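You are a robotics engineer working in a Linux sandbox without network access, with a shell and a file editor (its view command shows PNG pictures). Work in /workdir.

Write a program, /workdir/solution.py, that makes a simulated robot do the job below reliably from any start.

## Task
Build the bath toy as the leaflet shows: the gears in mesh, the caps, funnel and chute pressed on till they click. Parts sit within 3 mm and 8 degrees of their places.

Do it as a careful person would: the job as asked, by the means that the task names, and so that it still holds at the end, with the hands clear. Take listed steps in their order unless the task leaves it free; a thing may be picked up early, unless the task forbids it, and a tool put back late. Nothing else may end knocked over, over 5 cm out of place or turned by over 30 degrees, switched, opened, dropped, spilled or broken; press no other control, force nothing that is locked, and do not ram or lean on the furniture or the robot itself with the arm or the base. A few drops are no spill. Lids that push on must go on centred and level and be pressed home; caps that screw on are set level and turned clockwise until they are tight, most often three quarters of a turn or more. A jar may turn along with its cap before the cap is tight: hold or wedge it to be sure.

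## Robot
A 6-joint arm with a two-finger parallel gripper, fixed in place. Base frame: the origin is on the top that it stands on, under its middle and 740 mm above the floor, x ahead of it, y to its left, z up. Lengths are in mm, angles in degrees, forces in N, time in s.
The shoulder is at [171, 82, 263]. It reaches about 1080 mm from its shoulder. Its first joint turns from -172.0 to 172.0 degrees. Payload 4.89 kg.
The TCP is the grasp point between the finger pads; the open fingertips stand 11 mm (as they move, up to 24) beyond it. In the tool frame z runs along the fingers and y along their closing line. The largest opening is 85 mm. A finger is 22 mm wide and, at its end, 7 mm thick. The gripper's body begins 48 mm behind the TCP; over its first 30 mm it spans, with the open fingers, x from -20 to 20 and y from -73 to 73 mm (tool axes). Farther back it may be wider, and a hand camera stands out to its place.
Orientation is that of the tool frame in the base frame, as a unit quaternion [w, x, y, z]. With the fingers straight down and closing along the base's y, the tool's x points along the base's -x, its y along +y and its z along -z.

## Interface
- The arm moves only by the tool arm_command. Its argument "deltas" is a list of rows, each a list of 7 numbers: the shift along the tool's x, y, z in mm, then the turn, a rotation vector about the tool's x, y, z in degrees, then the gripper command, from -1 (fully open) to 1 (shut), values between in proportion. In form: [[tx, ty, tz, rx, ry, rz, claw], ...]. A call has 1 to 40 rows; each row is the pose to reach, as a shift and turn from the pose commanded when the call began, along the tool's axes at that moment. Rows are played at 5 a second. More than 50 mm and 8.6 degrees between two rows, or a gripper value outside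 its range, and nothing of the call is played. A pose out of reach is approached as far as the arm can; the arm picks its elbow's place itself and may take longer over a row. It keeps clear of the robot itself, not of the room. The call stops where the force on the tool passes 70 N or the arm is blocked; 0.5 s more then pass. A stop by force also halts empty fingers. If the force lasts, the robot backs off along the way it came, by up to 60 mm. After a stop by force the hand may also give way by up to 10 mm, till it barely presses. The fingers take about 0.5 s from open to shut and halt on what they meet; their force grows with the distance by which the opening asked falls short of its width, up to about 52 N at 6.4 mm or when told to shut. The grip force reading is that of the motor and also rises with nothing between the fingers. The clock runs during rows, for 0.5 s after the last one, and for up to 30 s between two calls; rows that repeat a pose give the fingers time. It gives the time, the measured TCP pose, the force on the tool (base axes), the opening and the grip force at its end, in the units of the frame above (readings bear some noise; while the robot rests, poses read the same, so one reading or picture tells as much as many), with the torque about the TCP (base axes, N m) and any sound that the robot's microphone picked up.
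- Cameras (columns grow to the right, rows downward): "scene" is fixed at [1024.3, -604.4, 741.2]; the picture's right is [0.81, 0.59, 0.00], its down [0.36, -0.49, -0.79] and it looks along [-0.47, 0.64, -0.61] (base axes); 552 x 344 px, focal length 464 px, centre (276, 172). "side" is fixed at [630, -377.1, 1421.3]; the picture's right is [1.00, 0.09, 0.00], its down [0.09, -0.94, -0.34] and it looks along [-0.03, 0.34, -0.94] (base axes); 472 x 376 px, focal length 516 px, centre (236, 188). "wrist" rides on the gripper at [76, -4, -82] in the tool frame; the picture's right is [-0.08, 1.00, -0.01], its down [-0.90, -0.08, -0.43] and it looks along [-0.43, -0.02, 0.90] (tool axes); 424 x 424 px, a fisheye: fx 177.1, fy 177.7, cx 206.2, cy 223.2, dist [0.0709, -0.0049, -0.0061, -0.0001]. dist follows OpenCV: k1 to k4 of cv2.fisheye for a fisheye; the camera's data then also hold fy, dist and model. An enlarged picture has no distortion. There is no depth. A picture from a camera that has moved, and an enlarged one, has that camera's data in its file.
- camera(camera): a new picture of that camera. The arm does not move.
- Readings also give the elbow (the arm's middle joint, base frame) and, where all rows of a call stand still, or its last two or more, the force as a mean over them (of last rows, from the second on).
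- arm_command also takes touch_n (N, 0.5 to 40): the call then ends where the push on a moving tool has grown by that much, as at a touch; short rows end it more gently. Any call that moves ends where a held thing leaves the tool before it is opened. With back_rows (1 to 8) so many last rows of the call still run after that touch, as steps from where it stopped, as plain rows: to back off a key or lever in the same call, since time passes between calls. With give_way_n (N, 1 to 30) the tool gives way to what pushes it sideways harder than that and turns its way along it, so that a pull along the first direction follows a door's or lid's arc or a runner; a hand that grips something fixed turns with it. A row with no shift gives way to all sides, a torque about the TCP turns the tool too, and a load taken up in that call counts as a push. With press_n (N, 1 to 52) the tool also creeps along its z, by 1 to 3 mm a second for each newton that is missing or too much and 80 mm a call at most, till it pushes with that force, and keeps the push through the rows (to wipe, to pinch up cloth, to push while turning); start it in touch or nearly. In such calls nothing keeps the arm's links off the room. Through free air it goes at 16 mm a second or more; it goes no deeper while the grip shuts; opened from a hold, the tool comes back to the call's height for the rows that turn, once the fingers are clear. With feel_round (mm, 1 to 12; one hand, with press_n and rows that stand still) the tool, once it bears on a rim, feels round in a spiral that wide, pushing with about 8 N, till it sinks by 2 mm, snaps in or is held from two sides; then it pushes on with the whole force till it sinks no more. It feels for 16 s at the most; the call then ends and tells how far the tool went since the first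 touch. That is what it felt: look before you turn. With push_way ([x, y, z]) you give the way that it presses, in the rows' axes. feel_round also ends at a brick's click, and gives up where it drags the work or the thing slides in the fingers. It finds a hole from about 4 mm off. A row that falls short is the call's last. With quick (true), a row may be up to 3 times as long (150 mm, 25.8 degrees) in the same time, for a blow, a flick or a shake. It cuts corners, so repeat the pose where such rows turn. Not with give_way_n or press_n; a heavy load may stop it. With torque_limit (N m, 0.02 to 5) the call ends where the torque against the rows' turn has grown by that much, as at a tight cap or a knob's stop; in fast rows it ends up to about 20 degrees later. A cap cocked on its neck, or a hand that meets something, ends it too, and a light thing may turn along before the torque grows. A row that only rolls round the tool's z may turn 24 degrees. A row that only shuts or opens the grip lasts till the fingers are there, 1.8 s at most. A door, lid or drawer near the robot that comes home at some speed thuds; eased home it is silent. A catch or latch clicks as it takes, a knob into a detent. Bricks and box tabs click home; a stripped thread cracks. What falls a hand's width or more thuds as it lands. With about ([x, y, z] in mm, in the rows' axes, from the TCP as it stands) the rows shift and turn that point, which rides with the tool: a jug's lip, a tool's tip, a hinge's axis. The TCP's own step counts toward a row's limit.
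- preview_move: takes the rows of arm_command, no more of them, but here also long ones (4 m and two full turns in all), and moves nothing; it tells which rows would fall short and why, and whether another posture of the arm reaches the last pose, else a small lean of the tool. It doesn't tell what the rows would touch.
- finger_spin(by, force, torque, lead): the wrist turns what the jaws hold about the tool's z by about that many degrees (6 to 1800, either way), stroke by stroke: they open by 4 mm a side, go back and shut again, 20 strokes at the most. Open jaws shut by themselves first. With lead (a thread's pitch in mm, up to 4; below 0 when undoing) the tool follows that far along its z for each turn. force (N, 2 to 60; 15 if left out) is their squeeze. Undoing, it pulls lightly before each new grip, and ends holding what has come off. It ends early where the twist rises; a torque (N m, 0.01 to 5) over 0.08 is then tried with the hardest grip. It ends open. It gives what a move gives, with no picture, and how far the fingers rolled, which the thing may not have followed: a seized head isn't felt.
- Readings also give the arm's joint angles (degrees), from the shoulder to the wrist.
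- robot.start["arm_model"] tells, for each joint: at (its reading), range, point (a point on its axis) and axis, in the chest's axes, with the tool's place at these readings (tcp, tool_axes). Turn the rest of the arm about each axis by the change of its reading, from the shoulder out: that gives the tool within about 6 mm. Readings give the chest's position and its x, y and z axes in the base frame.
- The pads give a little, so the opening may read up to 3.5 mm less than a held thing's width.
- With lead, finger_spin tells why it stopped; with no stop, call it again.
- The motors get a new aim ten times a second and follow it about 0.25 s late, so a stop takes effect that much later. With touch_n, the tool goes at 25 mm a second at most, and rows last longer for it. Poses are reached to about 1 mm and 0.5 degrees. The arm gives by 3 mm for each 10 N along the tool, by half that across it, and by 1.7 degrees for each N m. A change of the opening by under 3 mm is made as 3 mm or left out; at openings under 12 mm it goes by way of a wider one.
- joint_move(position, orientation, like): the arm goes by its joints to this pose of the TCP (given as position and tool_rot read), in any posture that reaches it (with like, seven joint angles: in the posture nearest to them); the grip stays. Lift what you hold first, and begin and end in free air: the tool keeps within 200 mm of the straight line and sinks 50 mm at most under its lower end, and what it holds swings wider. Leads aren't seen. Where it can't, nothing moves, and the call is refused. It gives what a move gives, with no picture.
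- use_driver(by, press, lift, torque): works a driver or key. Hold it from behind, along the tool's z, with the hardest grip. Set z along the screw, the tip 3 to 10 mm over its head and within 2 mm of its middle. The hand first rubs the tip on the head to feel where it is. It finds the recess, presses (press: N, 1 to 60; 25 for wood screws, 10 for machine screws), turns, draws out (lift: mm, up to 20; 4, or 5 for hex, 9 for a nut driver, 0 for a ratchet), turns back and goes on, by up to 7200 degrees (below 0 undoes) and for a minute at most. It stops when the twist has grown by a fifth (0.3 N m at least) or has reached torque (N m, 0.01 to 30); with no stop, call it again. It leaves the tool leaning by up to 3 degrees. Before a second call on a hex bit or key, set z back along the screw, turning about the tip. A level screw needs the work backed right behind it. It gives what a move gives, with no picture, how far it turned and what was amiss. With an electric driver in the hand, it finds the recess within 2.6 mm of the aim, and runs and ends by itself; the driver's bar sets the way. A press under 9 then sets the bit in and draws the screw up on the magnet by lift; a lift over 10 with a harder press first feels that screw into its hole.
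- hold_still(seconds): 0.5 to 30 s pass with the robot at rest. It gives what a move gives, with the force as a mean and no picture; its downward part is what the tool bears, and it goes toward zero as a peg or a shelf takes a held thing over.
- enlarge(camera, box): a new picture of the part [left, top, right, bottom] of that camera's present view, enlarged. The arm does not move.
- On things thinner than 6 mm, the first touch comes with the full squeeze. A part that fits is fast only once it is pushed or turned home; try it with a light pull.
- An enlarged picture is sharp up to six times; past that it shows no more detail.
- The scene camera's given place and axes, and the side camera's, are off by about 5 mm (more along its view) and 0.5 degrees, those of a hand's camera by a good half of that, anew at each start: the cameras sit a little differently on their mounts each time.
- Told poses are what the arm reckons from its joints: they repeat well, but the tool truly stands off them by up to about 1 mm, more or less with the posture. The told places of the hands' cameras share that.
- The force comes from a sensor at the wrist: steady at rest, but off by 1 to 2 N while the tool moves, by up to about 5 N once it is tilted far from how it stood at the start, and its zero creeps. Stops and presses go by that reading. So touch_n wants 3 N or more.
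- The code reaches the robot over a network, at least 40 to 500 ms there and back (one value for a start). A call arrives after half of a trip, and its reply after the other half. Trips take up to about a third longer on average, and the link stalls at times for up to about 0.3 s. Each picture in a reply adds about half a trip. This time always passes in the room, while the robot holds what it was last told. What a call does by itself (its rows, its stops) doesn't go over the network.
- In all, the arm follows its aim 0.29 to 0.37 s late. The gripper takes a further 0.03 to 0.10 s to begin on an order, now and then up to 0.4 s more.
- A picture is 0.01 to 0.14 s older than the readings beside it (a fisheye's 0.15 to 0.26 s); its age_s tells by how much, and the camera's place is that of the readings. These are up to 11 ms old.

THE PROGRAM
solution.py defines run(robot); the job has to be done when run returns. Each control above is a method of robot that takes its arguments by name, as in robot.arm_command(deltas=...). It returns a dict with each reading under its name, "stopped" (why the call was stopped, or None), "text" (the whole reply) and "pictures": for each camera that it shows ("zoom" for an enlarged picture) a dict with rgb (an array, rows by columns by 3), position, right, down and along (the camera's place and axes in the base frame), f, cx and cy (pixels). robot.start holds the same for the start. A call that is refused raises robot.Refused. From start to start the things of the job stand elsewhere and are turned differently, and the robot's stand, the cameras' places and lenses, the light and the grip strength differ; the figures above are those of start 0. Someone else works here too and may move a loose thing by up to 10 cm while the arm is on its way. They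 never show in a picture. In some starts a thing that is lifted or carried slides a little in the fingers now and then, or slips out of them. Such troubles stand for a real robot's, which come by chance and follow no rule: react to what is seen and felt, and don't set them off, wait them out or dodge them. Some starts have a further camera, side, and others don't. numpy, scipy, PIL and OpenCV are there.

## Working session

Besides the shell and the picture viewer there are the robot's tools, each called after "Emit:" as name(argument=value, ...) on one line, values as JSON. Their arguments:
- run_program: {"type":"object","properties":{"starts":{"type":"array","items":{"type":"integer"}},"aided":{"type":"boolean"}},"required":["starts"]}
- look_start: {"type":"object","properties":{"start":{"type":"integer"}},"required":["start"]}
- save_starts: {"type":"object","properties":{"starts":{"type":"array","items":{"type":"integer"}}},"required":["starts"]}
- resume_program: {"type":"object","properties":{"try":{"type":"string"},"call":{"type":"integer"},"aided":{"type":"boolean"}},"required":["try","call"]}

Start 0 reads:
t: 0.0
position: [505.6, -380.5, 346.4]
tool_rot: [0.0, 0.0, 1.0, 0.0]
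wrist_force: [0.0, 0.0, 0.0]
wrist_torque: [0.0, 0.0, 0.0]
finger_gap: 85.0
grasp_force: 0.0
joint angles: [-53.7, 12.1, 0.0, 91.2, 103.3, 90.0, -53.7]
elbow: [117.9, -68.1, 679.0]
chest position: [0.0, 0.0, 263.1]
chest axes: [[1.0, 0.0, 0.0], [0.0, 1.0, 0.0], [0.0, 0.0, 1.0]]
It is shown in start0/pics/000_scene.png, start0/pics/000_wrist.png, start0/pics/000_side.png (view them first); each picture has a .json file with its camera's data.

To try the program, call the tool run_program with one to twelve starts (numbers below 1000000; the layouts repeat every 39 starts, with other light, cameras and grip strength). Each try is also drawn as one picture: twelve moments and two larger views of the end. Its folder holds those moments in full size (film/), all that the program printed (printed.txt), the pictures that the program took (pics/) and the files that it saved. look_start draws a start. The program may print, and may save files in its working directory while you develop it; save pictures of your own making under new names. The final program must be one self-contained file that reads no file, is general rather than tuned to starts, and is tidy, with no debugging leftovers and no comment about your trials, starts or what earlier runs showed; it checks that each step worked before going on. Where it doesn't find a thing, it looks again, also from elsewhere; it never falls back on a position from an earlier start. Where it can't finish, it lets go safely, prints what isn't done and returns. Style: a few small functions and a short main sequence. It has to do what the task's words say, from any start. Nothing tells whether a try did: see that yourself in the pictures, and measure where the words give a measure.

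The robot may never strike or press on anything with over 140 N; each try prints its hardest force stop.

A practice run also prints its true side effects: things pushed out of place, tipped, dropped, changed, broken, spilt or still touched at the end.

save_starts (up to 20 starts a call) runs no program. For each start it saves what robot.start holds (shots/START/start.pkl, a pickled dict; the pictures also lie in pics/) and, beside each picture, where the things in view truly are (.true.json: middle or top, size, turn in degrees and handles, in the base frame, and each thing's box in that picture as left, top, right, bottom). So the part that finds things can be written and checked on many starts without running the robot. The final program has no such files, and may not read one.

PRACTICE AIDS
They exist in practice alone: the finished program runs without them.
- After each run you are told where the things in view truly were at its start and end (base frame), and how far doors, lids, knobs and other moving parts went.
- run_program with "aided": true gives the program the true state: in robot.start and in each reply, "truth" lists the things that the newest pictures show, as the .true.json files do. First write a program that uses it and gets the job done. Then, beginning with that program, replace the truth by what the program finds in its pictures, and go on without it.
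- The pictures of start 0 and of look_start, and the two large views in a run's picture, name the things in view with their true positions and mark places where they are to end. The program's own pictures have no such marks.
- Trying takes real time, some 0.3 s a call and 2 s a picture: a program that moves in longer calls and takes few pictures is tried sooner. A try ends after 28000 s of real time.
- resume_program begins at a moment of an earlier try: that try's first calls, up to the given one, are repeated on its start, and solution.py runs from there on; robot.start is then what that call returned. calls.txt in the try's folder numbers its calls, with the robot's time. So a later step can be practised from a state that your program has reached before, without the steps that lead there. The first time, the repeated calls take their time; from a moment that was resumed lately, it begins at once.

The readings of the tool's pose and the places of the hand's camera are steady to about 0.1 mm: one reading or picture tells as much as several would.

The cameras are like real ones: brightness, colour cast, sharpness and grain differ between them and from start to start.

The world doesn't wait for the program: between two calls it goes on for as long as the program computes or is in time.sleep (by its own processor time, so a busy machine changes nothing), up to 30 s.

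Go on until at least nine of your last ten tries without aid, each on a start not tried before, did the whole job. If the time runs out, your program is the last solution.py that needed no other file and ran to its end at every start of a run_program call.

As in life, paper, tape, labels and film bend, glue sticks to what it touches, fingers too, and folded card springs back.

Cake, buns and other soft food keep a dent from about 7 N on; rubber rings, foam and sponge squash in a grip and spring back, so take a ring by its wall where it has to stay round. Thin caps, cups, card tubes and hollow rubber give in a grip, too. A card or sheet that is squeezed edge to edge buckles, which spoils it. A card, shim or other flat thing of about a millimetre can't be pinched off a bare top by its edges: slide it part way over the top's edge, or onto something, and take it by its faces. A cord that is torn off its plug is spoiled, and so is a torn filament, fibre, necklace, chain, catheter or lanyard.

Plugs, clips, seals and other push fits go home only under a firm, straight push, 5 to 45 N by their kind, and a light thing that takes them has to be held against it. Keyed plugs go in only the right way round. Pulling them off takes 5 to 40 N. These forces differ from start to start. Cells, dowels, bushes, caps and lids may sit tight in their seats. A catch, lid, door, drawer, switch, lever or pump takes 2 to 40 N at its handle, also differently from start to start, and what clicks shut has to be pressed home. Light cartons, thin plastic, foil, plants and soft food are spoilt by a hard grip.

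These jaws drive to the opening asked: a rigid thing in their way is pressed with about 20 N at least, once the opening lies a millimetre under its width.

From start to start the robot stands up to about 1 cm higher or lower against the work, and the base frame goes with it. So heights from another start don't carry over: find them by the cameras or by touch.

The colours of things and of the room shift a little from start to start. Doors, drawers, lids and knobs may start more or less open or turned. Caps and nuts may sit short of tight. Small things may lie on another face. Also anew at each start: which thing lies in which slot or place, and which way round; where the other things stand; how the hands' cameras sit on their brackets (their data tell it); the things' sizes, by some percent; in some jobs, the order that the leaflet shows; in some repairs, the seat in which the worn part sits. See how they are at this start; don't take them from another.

```bash
cd /workdir; ls -laR . | head -50; cat start0/pics/*.json; nproc; free -g; python3 -c "import cv2, scipy, numpy; print(cv2.__version__, scipy.__version__, numpy.__version__)"
```

```text
.:
total 16
drwxr-xr-x  4 agent agent 4096 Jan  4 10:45 .
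drwxr-xr-x 22 root  root  4096 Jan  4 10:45 ..
drwxr-xr-x  2 agent agent 4096 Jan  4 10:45 pics
drwxr-xr-x  3 agent agent 4096 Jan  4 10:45 start0

./pics:
total 8
drwxr-xr-x 2 agent agent 4096 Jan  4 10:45 .
drwxr-xr-x 4 agent agent 4096 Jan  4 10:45 ..

./start0:
total 12
drwxr-xr-x 3 agent agent 4096 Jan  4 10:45 .
drwxr-xr-x 4 agent agent 4096 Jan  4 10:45 ..
drwxr-xr-x 2 agent agent 4096 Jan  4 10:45 pics

./start0/pics:
total 792
drwxr-xr-x 2 agent agent   4096 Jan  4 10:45 .
drwxr-xr-x 3 agent agent   4096 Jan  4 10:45 ..
-rw-r--r-- 1 agent agent    196 Jan  1  1970 000_scene.json
-rw-r--r-- 1 agent agent 288364 Jan  1  1970 000_scene.png
-rw-r--r-- 1 agent agent    194 Jan  1  1970 000_side.json
-rw-r--r-- 1 agent agent 244773 Jan  1  1970 000_side.png
-rw-r--r-- 1 agent agent    275 Jan  1  1970 000_wrist.json
-rw-r--r-- 1 agent agent 251807 Jan  1  1970 000_wrist.png
{"position": [1024.3, -604.4, 741.2], "right": [0.8072, 0.5903, 0.0], "down": [0.3583, -0.4899, -0.7948], "along": [-0.4691, 0.6415, -0.6069], "f": 463.9, "cx": 276.0, "cy": 172.0, "age_s": 0.024}{"position": [630.0, -377.1, 1421.3], "right": [0.9958, 0.0915, 0.0], "down": [0.0861, -0.937, -0.3386], "along": [-0.031, 0.3372, -0.9409], "f": 516.5, "cx": 236.0, "cy": 188.0, "age_s": 0.042}{"position": [428.8, -385.1, 428.0], "right": [0.0854, 0.9963, 0.0126], "down": [0.9006, -0.0826, 0.4268], "along": [0.4262, -0.0251, -0.9042], "f": 177.1, "cx": 206.2, "cy": 223.2, "fy": 177.7, "dist": [0.0709, -0.0049, -0.0061, -0.0001], "model": "fisheye", "age_s": 0.216}2
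               total        used        free      shared  buff/cache   available
Mem:               3           0           3           0           0           3
Swap:              0           0           0
4.12.0 1.16.1 2.3.5
```

View /workdir/start0/pics/000_scene.png

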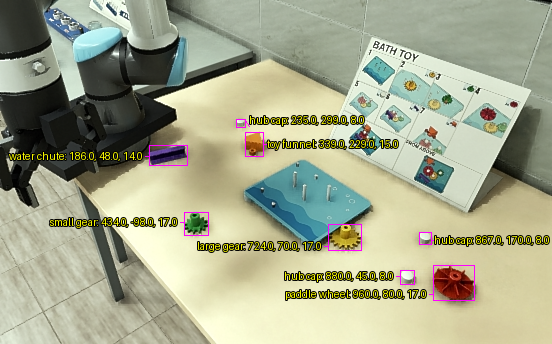

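View /workdir/start0/pics/000_wrist.png

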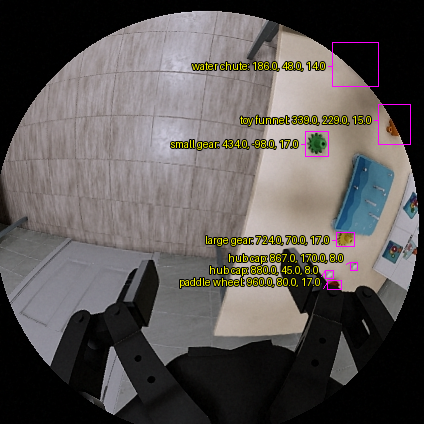

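View /workdir/start0/pics/000_side.png

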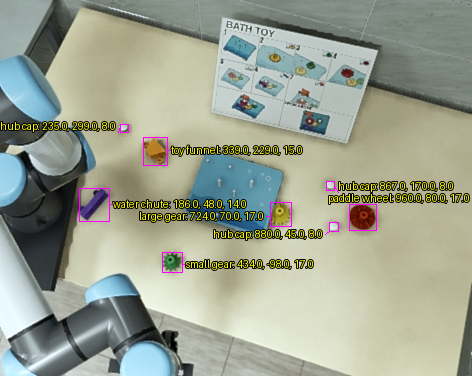

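Emit:
save_starts(starts=[0,1,2,3,4,5,6,7,8,9,10,11,12,13,14,15,16,17,18,19])

```text
shots/0: start.pkl, pics/000_scene.true.json, pics/000_wrist.true.json, pics/000_side.true.json
shots/1: start.pkl, pics/000_scene.true.json, pics/000_wrist.true.json, pics/000_side.true.json
shots/2: start.pkl, pics/000_scene.true.json, pics/000_wrist.true.json, pics/000_side.true.json
shots/3: start.pkl, pics/000_scene.true.json, pics/000_wrist.true.json, pics/000_side.true.json
shots/4: start.pkl, pics/000_scene.true.json, pics/000_wrist.true.json, pics/000_side.true.json
shots/5: start.pkl, pics/000_scene.true.json, pics/000_wrist.true.json, pics/000_side.true.json
shots/6: start.pkl, pics/000_scene.true.json, pics/000_wrist.true.json, pics/000_side.true.json
shots/7: start.pkl, pics/000_scene.true.json, pics/000_wrist.true.json, pics/000_side.true.json
shots/8: start.pkl, pics/000_scene.true.json, pics/000_wrist.true.json, pics/000_side.true.json
shots/9: start.pkl, pics/000_scene.true.json, pics/000_wrist.true.json, pics/000_side.true.json
shots/10: start.pkl, pics/000_scene.true.json, pics/000_wrist.true.json, pics/000_side.true.json
shots/11: start.pkl, pics/000_scene.true.json, pics/000_wrist.true.json, pics/000_side.true.json
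shots/12: start.pkl, pics/000_scene.true.json, pics/000_wrist.true.json, pics/000_side.true.json
shots/13: start.pkl, pics/000_scene.true.json, pics/000_wrist.true.json, pics/000_side.true.json
shots/14: start.pkl, pics/000_scene.true.json, pics/000_wrist.true.json, pics/000_side.true.json
shots/15: start.pkl, pics/000_scene.true.json, pics/000_wrist.true.json, pics/000_side.true.json
shots/16: start.pkl, pics/000_scene.true.json, pics/000_wrist.true.json, pics/000_side.true.json
shots/17: start.pkl, pics/000_scene.true.json, pics/000_wrist.true.json, pics/000_side.true.json
shots/18: start.pkl, pics/000_scene.true.json, pics/000_wrist.true.json, pics/000_side.true.json
shots/19: start.pkl, pics/000_scene.true.json, pics/000_wrist.true.json, pics/000_side.true.json
```

```bash
cd /workdir; ls -R shots/0; cat shots/0/pics/*scene*.true.json; python3 -c "
import pickle
d=pickle.load(open('shots/0/start.pkl','rb'))
for k,v in d.items():
    if k!='pictures': print(k,v)
    else:
        for c,p in v.items(): print(c,{a:(b if a!='rgb' else b.shape) for a,b in p.items()})
"
```

```text
shots/0:
pics
start.pkl

shots/0/pics:
000_scene.json
000_scene.png
000_scene.true.json
000_side.json
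000_side.png
000_side.true.json
000_wrist.json
000_wrist.png
000_wrist.true.json
{"time_s": 0.0, "things": [{"name": "paddle wheel", "centre": [960.0, 80.0, 17.0], "size": [76.0, 76.0, 34.0], "yaw": 166.0, "tilt": 0, "foot_top_z": [0.0, 34.0], "box": [433, 265, 474, 300]}, {"name": "large gear", "centre": [724.0, 70.0, 17.0], "size": [71.0, 71.0, 34.0], "yaw": 147.0, "tilt": 0, "foot_top_z": [0.0, 34.0], "box": [328, 224, 361, 250]}, {"name": "small gear", "centre": [434.0, -98.0, 17.0], "size": [55.0, 55.0, 34.0], "yaw": 122.0, "tilt": 0, "foot_top_z": [0.0, 34.0], "box": [184, 212, 208, 235]}, {"name": "hub cap", "centre": [235.0, 299.0, 8.0], "size": [24.0, 24.0, 16.0], "yaw": -19.0, "tilt": 0, "foot_top_z": [0.0, 16.0], "box": [236, 119, 245, 127]}, {"name": "hub cap", "centre": [880.0, 45.0, 8.0], "size": [24.0, 24.0, 16.0], "yaw": 155.0, "tilt": 0, "foot_top_z": [0.0, 16.0], "box": [400, 270, 414, 284]}, {"name": "hub cap", "centre": [867.0, 170.0, 8.0], "size": [24.0, 24.0, 16.0], "yaw": 54.0, "tilt": 0, "foot_top_z": [0.0, 16.0], "box": [419, 232, 431, 244]}, {"name": "toy funnel", "centre": [339.0, 229.0, 15.0], "size": [87.0, 44.0, 30.0], "yaw": -44.0, "tilt": 0, "foot_top_z": [0.0, 30.0], "box": [245, 132, 263, 156]}, {"name": "water chute", "centre": [186.0, 48.0, 14.0], "size": [99.0, 58.0, 28.0], "yaw": -107.0, "tilt": 0, "foot_top_z": [0.0, 28.0], "box": [149, 145, 187, 165]}]}stopped None
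text t: 0.0
position: [505.6, -380.5, 346.4]
tool_rot: [0.0, 0.0, 1.0, 0.0]
wrist_force: [0.0, 0.0, 0.0]
wrist_torque: [0.0, 0.0, 0.0]
finger_gap: 85.0
grasp_force: 0.0
joint angles: [-53.7, 12.1, 0.0, 91.2, 103.3, 90.0, -53.7]
elbow: [117.9, -68.1, 679.0]
chest position: [0.0, 0.0, 263.1]
chest axes: [[1.0, 0.0, 0.0], [0.0, 1.0, 0.0], [0.0, 0.0, 1.0]]
t 0.0
position [505.6, -380.5, 346.4]
tool_rot [0.0, 0.0, 1.0, 0.0]
wrist_force [0.0, 0.0, 0.0]
wrist_torque [0.0, 0.0, 0.0]
finger_gap 85.0
grasp_force 0.0
joint angles [-53.7, 12.1, 0.0, 91.2, 103.3, 90.0, -53.7]
elbow [117.9, -68.1, 679.0]
chest position [0.0, 0.0, 263.1]
chest axes [[1.0, 0.0, 0.0], [0.0, 1.0, 0.0], [0.0, 0.0, 1.0]]
scene {'position': array([1024.3, -604.4,  741.2]), 'right': array([0.8072, 0.5903, 0.    ]), 'down': array([ 0.3583, -0.4899, -0.7948]), 'along': array([-0.4691,  0.6415, -0.6069]), 'f': 463.9, 'cx': 276.0, 'cy': 172.0, 'age_s': 0.024, 'rgb': (344, 552, 3)}
wrist {'position': array([ 428.8, -385.1,  428. ]), 'right': array([0.0854, 0.9963, 0.0126]), 'down': array([ 0.9006, -0.0826,  0.4268]), 'along': array([ 0.4262, -0.0251, -0.9042]), 'f': 177.1, 'cx': 206.2, 'cy': 223.2, 'fy': 177.7, 'dist': array([ 0.0709, -0.0049, -0.0061, -0.0001]), 'model': 'fisheye', 'age_s': 0.216, 'rgb': (424, 424, 3)}
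side {'position': array([ 630. , -377.1, 1421.3]), 'right': array([0.9958, 0.0915, 0.    ]), 'down': array([ 0.0861, -0.937 , -0.3386]), 'along': array([-0.031 ,  0.3372, -0.9409]), 'f': 516.5, 'cx': 236.0, 'cy': 188.0, 'age_s': 0.042, 'rgb': (376, 472, 3)}
arm_model {'at': [-53.71, 12.08, 0.0, 91.22, 103.3, 90.0, -53.74], 'range': [[-170.0, 170.0], [-95.0, 112.0], [0.0, 0.0], [2.0, 164.0], [-66.0, 273.0], [-170.0, 170.0], [-175.0, 175.0]], 'point': [[60.0, 0.0, 0.0], [171.2, 81.7, 0.0], [171.2, 81.7, 0.0], [118.3, -67.6, 415.6], [344.1, -375.1, 325.4], [446.4, -299.9, 325.4], [505.6, -380.5, 225.4]], 'axis': [[0.0, 0.0, 1.0], [0.8061, 0.5918, 0.0], [0.0, 0.0, 0.0], [0.8061, 0.5918, 0.0], [-0.8061, -0.5918, 0.0], [-0.5918, 0.8061, 0.0], [0.0, 0.0, -1.0]], 'slides': [False, False, False, False, False, False, False], 'tcp': [505.6, -380.5, 83.4], 'tool_axes': [[-1.0, -0.0004, 0.0], [-0.0004, 1.0, 0.0], [0.0, 0.0, -1.0]]}
```

Emit:
save_starts(starts=[20,21,22,23,24,25,26,27,28,29,30,31,32,33,34,35,36,37,38])

```text
shots/20: start.pkl, pics/000_scene.true.json, pics/000_wrist.true.json, pics/000_side.true.json
shots/21: start.pkl, pics/000_scene.true.json, pics/000_wrist.true.json, pics/000_side.true.json
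shots/22: start.pkl, pics/000_scene.true.json, pics/000_wrist.true.json, pics/000_side.true.json
shots/23: start.pkl, pics/000_scene.true.json, pics/000_wrist.true.json, pics/000_side.true.json
shots/24: start.pkl, pics/000_scene.true.json, pics/000_wrist.true.json, pics/000_side.true.json
shots/25: start.pkl, pics/000_scene.true.json, pics/000_wrist.true.json, pics/000_side.true.json
shots/26: start.pkl, pics/000_scene.true.json, pics/000_wrist.true.json, pics/000_side.true.json
shots/27: start.pkl, pics/000_scene.true.json, pics/000_wrist.true.json, pics/000_side.true.json
shots/28: start.pkl, pics/000_scene.true.json, pics/000_wrist.true.json, pics/000_side.true.json
shots/29: start.pkl, pics/000_scene.true.json, pics/000_wrist.true.json, pics/000_side.true.json
shots/30: start.pkl, pics/000_scene.true.json, pics/000_wrist.true.json, pics/000_side.true.json
shots/31: start.pkl, pics/000_scene.true.json, pics/000_wrist.true.json, pics/000_side.true.json
shots/32: start.pkl, pics/000_scene.true.json, pics/000_wrist.true.json, pics/000_side.true.json
shots/33: start.pkl, pics/000_scene.true.json, pics/000_wrist.true.json, pics/000_side.true.json
shots/34: start.pkl, pics/000_scene.true.json, pics/000_wrist.true.json, pics/000_side.true.json
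shots/35: start.pkl, pics/000_scene.true.json, pics/000_wrist.true.json, pics/000_side.true.json
shots/36: start.pkl, pics/000_scene.true.json, pics/000_wrist.true.json, pics/000_side.true.json
shots/37: start.pkl, pics/000_scene.true.json, pics/000_wrist.true.json, pics/000_side.true.json
shots/38: start.pkl, pics/000_scene.true.json, pics/000_wrist.true.json, pics/000_side.true.json
```

```bash
cd /workdir; ls; cat > /tmp/m.py <<'E'
import pickle, json, numpy as np, glob
from PIL import Image
for k in range(0,39,9):
    ims=[]
    for s in range(k,min(k+9,39)):
        im=Image.open(f'shots/{s}/pics/000_scene.png'); ims.append(im)
    W=Image.new('RGB',(600*3,400*3))
    for i,im in enumerate(ims): W.paste(im,(600*(i%3),400*(i//3)))
    W.save(f'/tmp/scene{k}.png')
for s in range(39):
    d=pickle.load(open(f'shots/{s}/start.pkl','rb'))
    print(s,d['position'],d['tool_rot'],{c:(p['rgb'].shape[:2],p['f'],np.round(p['position']).tolist()) for c,p in d['pictures'].items()})
E
python3 /tmp/m.py
```

```text
pics
shots
start0
0 [505.6, -380.5, 346.4] [0.0, 0.0, 1.0, 0.0] {'scene': ((344, 552), 463.9, [1024.0, -604.0, 741.0]), 'wrist': ((424, 424), 177.1, [429.0, -385.0, 428.0]), 'side': ((376, 472), 516.5, [630.0, -377.0, 1421.0])}
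1 [579.3, 60.5, 338.9] [0.0, -0.002, 1.0, -0.001] {'scene': ((344, 552), 472.6, [1088.0, 656.0, 705.0]), 'wrist': ((424, 424), 187.6, [498.0, 64.0, 421.0]), 'side': ((376, 472), 367.2, [625.0, -144.0, 1178.0])}
2 [557.3, -56.4, 287.2] [0.0, -0.001, 1.0, 0.001] {'scene': ((344, 552), 401.1, [1010.0, -249.0, 911.0]), 'wrist': ((424, 424), 182.3, [472.0, -53.0, 372.0]), 'side': ((376, 472), 392.9, [136.0, -140.0, 1030.0])}
3 [592.1, -147.5, 271.9] [0.0, 0.0, 1.0, 0.0] {'scene': ((344, 552), 449.1, [-173.0, -344.0, 658.0]), 'wrist': ((424, 424), 176.2, [510.0, -149.0, 356.0]), 'side': ((376, 472), 412.3, [566.0, -486.0, 1024.0])}
4 [567.9, -246.1, 299.1] [0.0, 0.0, 1.0, 0.0] {'scene': ((344, 552), 411.6, [1276.0, 12.0, 678.0]), 'wrist': ((424, 424), 187.6, [486.0, -247.0, 378.0]), 'side': ((376, 472), 441.2, [583.0, -503.0, 1035.0])}
5 [489.6, -59.4, 335.7] [0.0, -0.001, 1.0, -0.001] {'scene': ((344, 552), 398.3, [1109.0, 431.0, 691.0]), 'wrist': ((424, 424), 200.3, [405.0, -62.0, 418.0]), 'side': ((376, 472), 504.4, [824.0, 250.0, 1345.0])}
6 [518.8, -212.9, 358.7] [0.001, 0.0, 1.0, 0.0] {'scene': ((344, 552), 464.0, [285.0, 463.0, 847.0]), 'wrist': ((424, 424), 189.9, [436.0, -214.0, 443.0]), 'side': ((376, 472), 516.5, [815.0, -289.0, 1476.0])}
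7 [604.5, -229.5, 338.8] [0.001, -0.001, 1.0, 0.0] {'scene': ((344, 552), 472.6, [-76.0, -3.0, 753.0]), 'wrist': ((424, 424), 192.4, [522.0, -231.0, 419.0]), 'side': ((376, 472), 516.5, [118.0, -427.0, 1334.0])}
8 [580.5, 23.6, 302.6] [0.0, 0.0, 1.0, 0.0] {'scene': ((344, 552), 437.2, [1174.0, -106.0, 804.0]), 'wrist': ((424, 424), 185.0, [497.0, 18.0, 383.0]), 'side': ((376, 472), 480.3, [619.0, -134.0, 1085.0])}
9 [449.4, -326.1, 327.4] [0.001, 0.0, 1.0, 0.001] {'scene': ((344, 552), 456.1, [1196.0, -248.0, 642.0]), 'wrist': ((424, 424), 185.2, [367.0, -322.0, 409.0]), 'side': ((376, 472), 400.1, [690.0, -182.0, 989.0])}
10 [177.5, -622.6, 231.1] [0.0, 0.001, 1.0, -0.001] {'scene': ((344, 552), 451.7, [1268.0, -162.0, 670.0]), 'wrist': ((424, 424), 188.4, [93.0, -625.0, 317.0]), 'side': ((376, 472), 516.5, [217.0, -277.0, 1475.0])}
11 [413.4, -451.5, 353.6] [0.0, 0.0, 1.0, -0.001] {'scene': ((344, 552), 472.6, [160.0, -1269.0, 1025.0]), 'wrist': ((424, 424), 196.5, [331.0, -457.0, 433.0]), 'side': ((376, 472), 516.5, [830.0, -235.0, 1391.0])}
12 [516.0, -259.4, 335.7] [0.0, 0.0, 1.0, 0.0] {'scene': ((344, 552), 472.6, [295.0, -964.0, 818.0]), 'wrist': ((424, 424), 172.5, [438.0, -262.0, 418.0]), 'side': ((376, 472), 358.2, [643.0, -280.0, 1064.0])}
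13 [411.0, -381.6, 267.1] [0.0, 0.001, 1.0, 0.001] {'scene': ((344, 552), 472.6, [1656.0, 946.0, 974.0]), 'wrist': ((424, 424), 188.3, [330.0, -381.0, 352.0]), 'side': ((376, 472), 420.8, [592.0, 166.0, 1034.0])}
14 [545.1, -169.4, 346.8] [0.0, 0.0, 1.0, 0.0] {'scene': ((344, 552), 445.2, [1050.0, 449.0, 911.0]), 'wrist': ((424, 424), 184.0, [463.0, -170.0, 427.0]), 'side': ((376, 472), 516.5, [452.0, 491.0, 1390.0])}
15 [35.3, 431.3, 284.3] [0.0, 0.0, 1.0, 0.0] {'scene': ((344, 552), 472.6, [505.0, 1287.0, 1124.0]), 'wrist': ((424, 424), 192.2, [-47.0, 436.0, 369.0]), 'side': ((376, 472), 427.1, [435.0, 670.0, 1022.0])}
16 [395.1, 280.4, 281.2] [-0.001, 0.0, 1.0, 0.0] {'scene': ((344, 552), 365.9, [751.0, 743.0, 879.0]), 'wrist': ((424, 424), 176.1, [314.0, 274.0, 363.0]), 'side': ((376, 472), 470.8, [648.0, 51.0, 1088.0])}
17 [306.4, -368.1, 299.3] [0.0, -0.001, 1.0, 0.0] {'scene': ((344, 552), 472.6, [633.0, -851.0, 869.0]), 'wrist': ((424, 424), 190.9, [224.0, -364.0, 381.0]), 'side': ((376, 472), 425.9, [247.0, -234.0, 1130.0])}
18 [559.2, 195.6, 299.0] [0.001, 0.0, 1.0, 0.0] {'scene': ((344, 552), 472.6, [1351.0, 66.0, 748.0]), 'wrist': ((424, 424), 197.3, [483.0, 194.0, 380.0]), 'side': ((376, 472), 423.5, [709.0, 37.0, 1102.0])}
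19 [508.8, 297.6, 336.2] [0.0, 0.0, 1.0, 0.0] {'scene': ((344, 552), 317.4, [48.0, 1126.0, 894.0]), 'wrist': ((424, 424), 188.4, [426.0, 300.0, 418.0]), 'side': ((376, 472), 376.5, [-83.0, 460.0, 1103.0])}
20 [57.3, -644.1, 269.5] [-0.002, 0.0, 1.0, 0.001] {'scene': ((344, 552), 373.7, [960.0, -539.0, 745.0]), 'wrist': ((424, 424), 182.0, [-29.0, -650.0, 356.0]), 'side': ((376, 472), 374.3, [523.0, -156.0, 992.0])}
21 [634.1, 97.2, 356.4] [0.0, 0.0, 1.0, 0.0] {'scene': ((344, 552), 460.1, [996.0, 509.0, 768.0]), 'wrist': ((424, 424), 186.9, [551.0, 97.0, 438.0]), 'side': ((376, 472), 431.5, [677.0, 82.0, 1083.0])}
22 [511.0, -270.3, 328.1] [0.002, 0.001, 1.0, 0.001] {'scene': ((344, 552), 426.6, [901.0, 221.0, 876.0]), 'wrist': ((424, 424), 184.4, [429.0, -269.0, 413.0]), 'side': ((376, 472), 456.8, [766.0, -369.0, 1018.0])}
23 [380.0, -327.6, 282.5] [0.0, 0.0, 1.0, 0.0] {'scene': ((344, 552), 438.4, [1090.0, -449.0, 892.0]), 'wrist': ((424, 424), 189.1, [298.0, -325.0, 368.0]), 'side': ((376, 472), 372.3, [608.0, -121.0, 1028.0])}
24 [-35.8, -559.1, 303.0] [0.0, 0.0, 1.0, 0.001] {'scene': ((344, 552), 472.6, [811.0, -1193.0, 643.0]), 'wrist': ((424, 424), 186.8, [-114.0, -558.0, 382.0]), 'side': ((376, 472), 372.0, [390.0, -666.0, 1068.0])}
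25 [493.6, 21.7, 345.3] [0.0, 0.0, 1.0, 0.0] {'scene': ((344, 552), 472.6, [1568.0, 151.0, 971.0]), 'wrist': ((424, 424), 186.2, [415.0, 21.0, 427.0]), 'side': ((376, 472), 509.9, [926.0, 229.0, 1380.0])}
26 [551.5, 119.3, 362.9] [-0.001, 0.001, 1.0, -0.001] {'scene': ((344, 552), 440.7, [880.0, -826.0, 782.0]), 'wrist': ((424, 424), 180.0, [466.0, 121.0, 447.0]), 'side': ((376, 472), 516.5, [450.0, -621.0, 1404.0])}
27 [353.0, 121.2, 370.8] [0.0, -0.001, 1.0, 0.0] {'scene': ((344, 552), 379.9, [-88.0, -581.0, 896.0]), 'wrist': ((424, 424), 188.8, [271.0, 115.0, 454.0]), 'side': ((376, 472), 516.5, [272.0, -707.0, 1375.0])}
28 [504.1, -261.1, 358.3] [-0.001, 0.0, 1.0, 0.0] {'scene': ((344, 552), 370.9, [989.0, 19.0, 831.0]), 'wrist': ((424, 424), 192.8, [423.0, -263.0, 443.0]), 'side': ((376, 472), 456.5, [399.0, 59.0, 1010.0])}
29 [243.7, -408.9, 294.7] [0.0, 0.001, 1.0, 0.0] {'scene': ((344, 552), 472.6, [1123.0, -330.0, 1204.0]), 'wrist': ((424, 424), 170.0, [162.0, -413.0, 376.0]), 'side': ((376, 472), 516.5, [328.0, 24.0, 1384.0])}
30 [523.0, -72.3, 328.7] [0.0, -0.001, 1.0, 0.0] {'scene': ((344, 552), 472.6, [1028.0, -703.0, 928.0]), 'wrist': ((424, 424), 198.5, [442.0, -67.0, 410.0]), 'side': ((376, 472), 358.5, [669.0, -156.0, 1117.0])}
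31 [529.7, 112.5, 256.6] [0.0, 0.001, 1.0, 0.0] {'scene': ((344, 552), 472.6, [81.0, 468.0, 660.0]), 'wrist': ((424, 424), 186.0, [450.0, 109.0, 339.0]), 'side': ((376, 472), 414.3, [769.0, 23.0, 1037.0])}
32 [236.3, -545.9, 300.8] [0.0, 0.0, 1.0, 0.001] {'scene': ((344, 552), 296.7, [598.0, 70.0, 960.0]), 'wrist': ((424, 424), 189.8, [162.0, -541.0, 381.0]), 'side': ((376, 472), 380.1, [716.0, -577.0, 1099.0])}
33 [496.1, -377.5, 330.5] [-0.001, 0.002, 1.0, 0.0] {'scene': ((344, 552), 446.9, [-31.0, -1093.0, 708.0]), 'wrist': ((424, 424), 191.2, [415.0, -375.0, 414.0]), 'side': ((376, 472), 516.5, [47.0, -640.0, 1382.0])}
34 [542.6, -142.4, 304.0] [-0.001, 0.001, 1.0, -0.002] {'scene': ((344, 552), 446.4, [900.0, -916.0, 947.0]), 'wrist': ((424, 424), 179.2, [458.0, -137.0, 388.0]), 'side': ((376, 472), 475.3, [224.0, -735.0, 1473.0])}
35 [289.9, 480.9, 334.7] [0.0, 0.001, 1.0, 0.0] {'scene': ((344, 552), 446.0, [529.0, 1146.0, 736.0]), 'wrist': ((424, 424), 189.0, [208.0, 482.0, 417.0]), 'side': ((376, 472), 516.5, [449.0, 894.0, 1312.0])}
36 [468.3, -316.2, 271.8] [0.0, 0.0, 1.0, -0.001] {'scene': ((344, 552), 472.6, [1459.0, 370.0, 814.0]), 'wrist': ((424, 424), 185.4, [391.0, -316.0, 355.0]), 'side': ((376, 472), 475.2, [481.0, -7.0, 1138.0])}
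37 [234.2, -413.9, 272.1] [0.0, 0.0, 1.0, 0.0] {'scene': ((344, 552), 397.0, [975.0, -540.0, 924.0]), 'wrist': ((424, 424), 188.6, [156.0, -414.0, 358.0]), 'side': ((376, 472), 516.5, [535.0, -55.0, 1402.0])}
38 [338.2, -534.5, 300.2] [0.0, 0.0, 1.0, 0.0] {'scene': ((344, 552), 446.5, [1370.0, 100.0, 1104.0]), 'wrist': ((424, 424), 188.8, [253.0, -540.0, 380.0]), 'side': ((376, 472), 478.0, [536.0, -76.0, 1086.0])}
```

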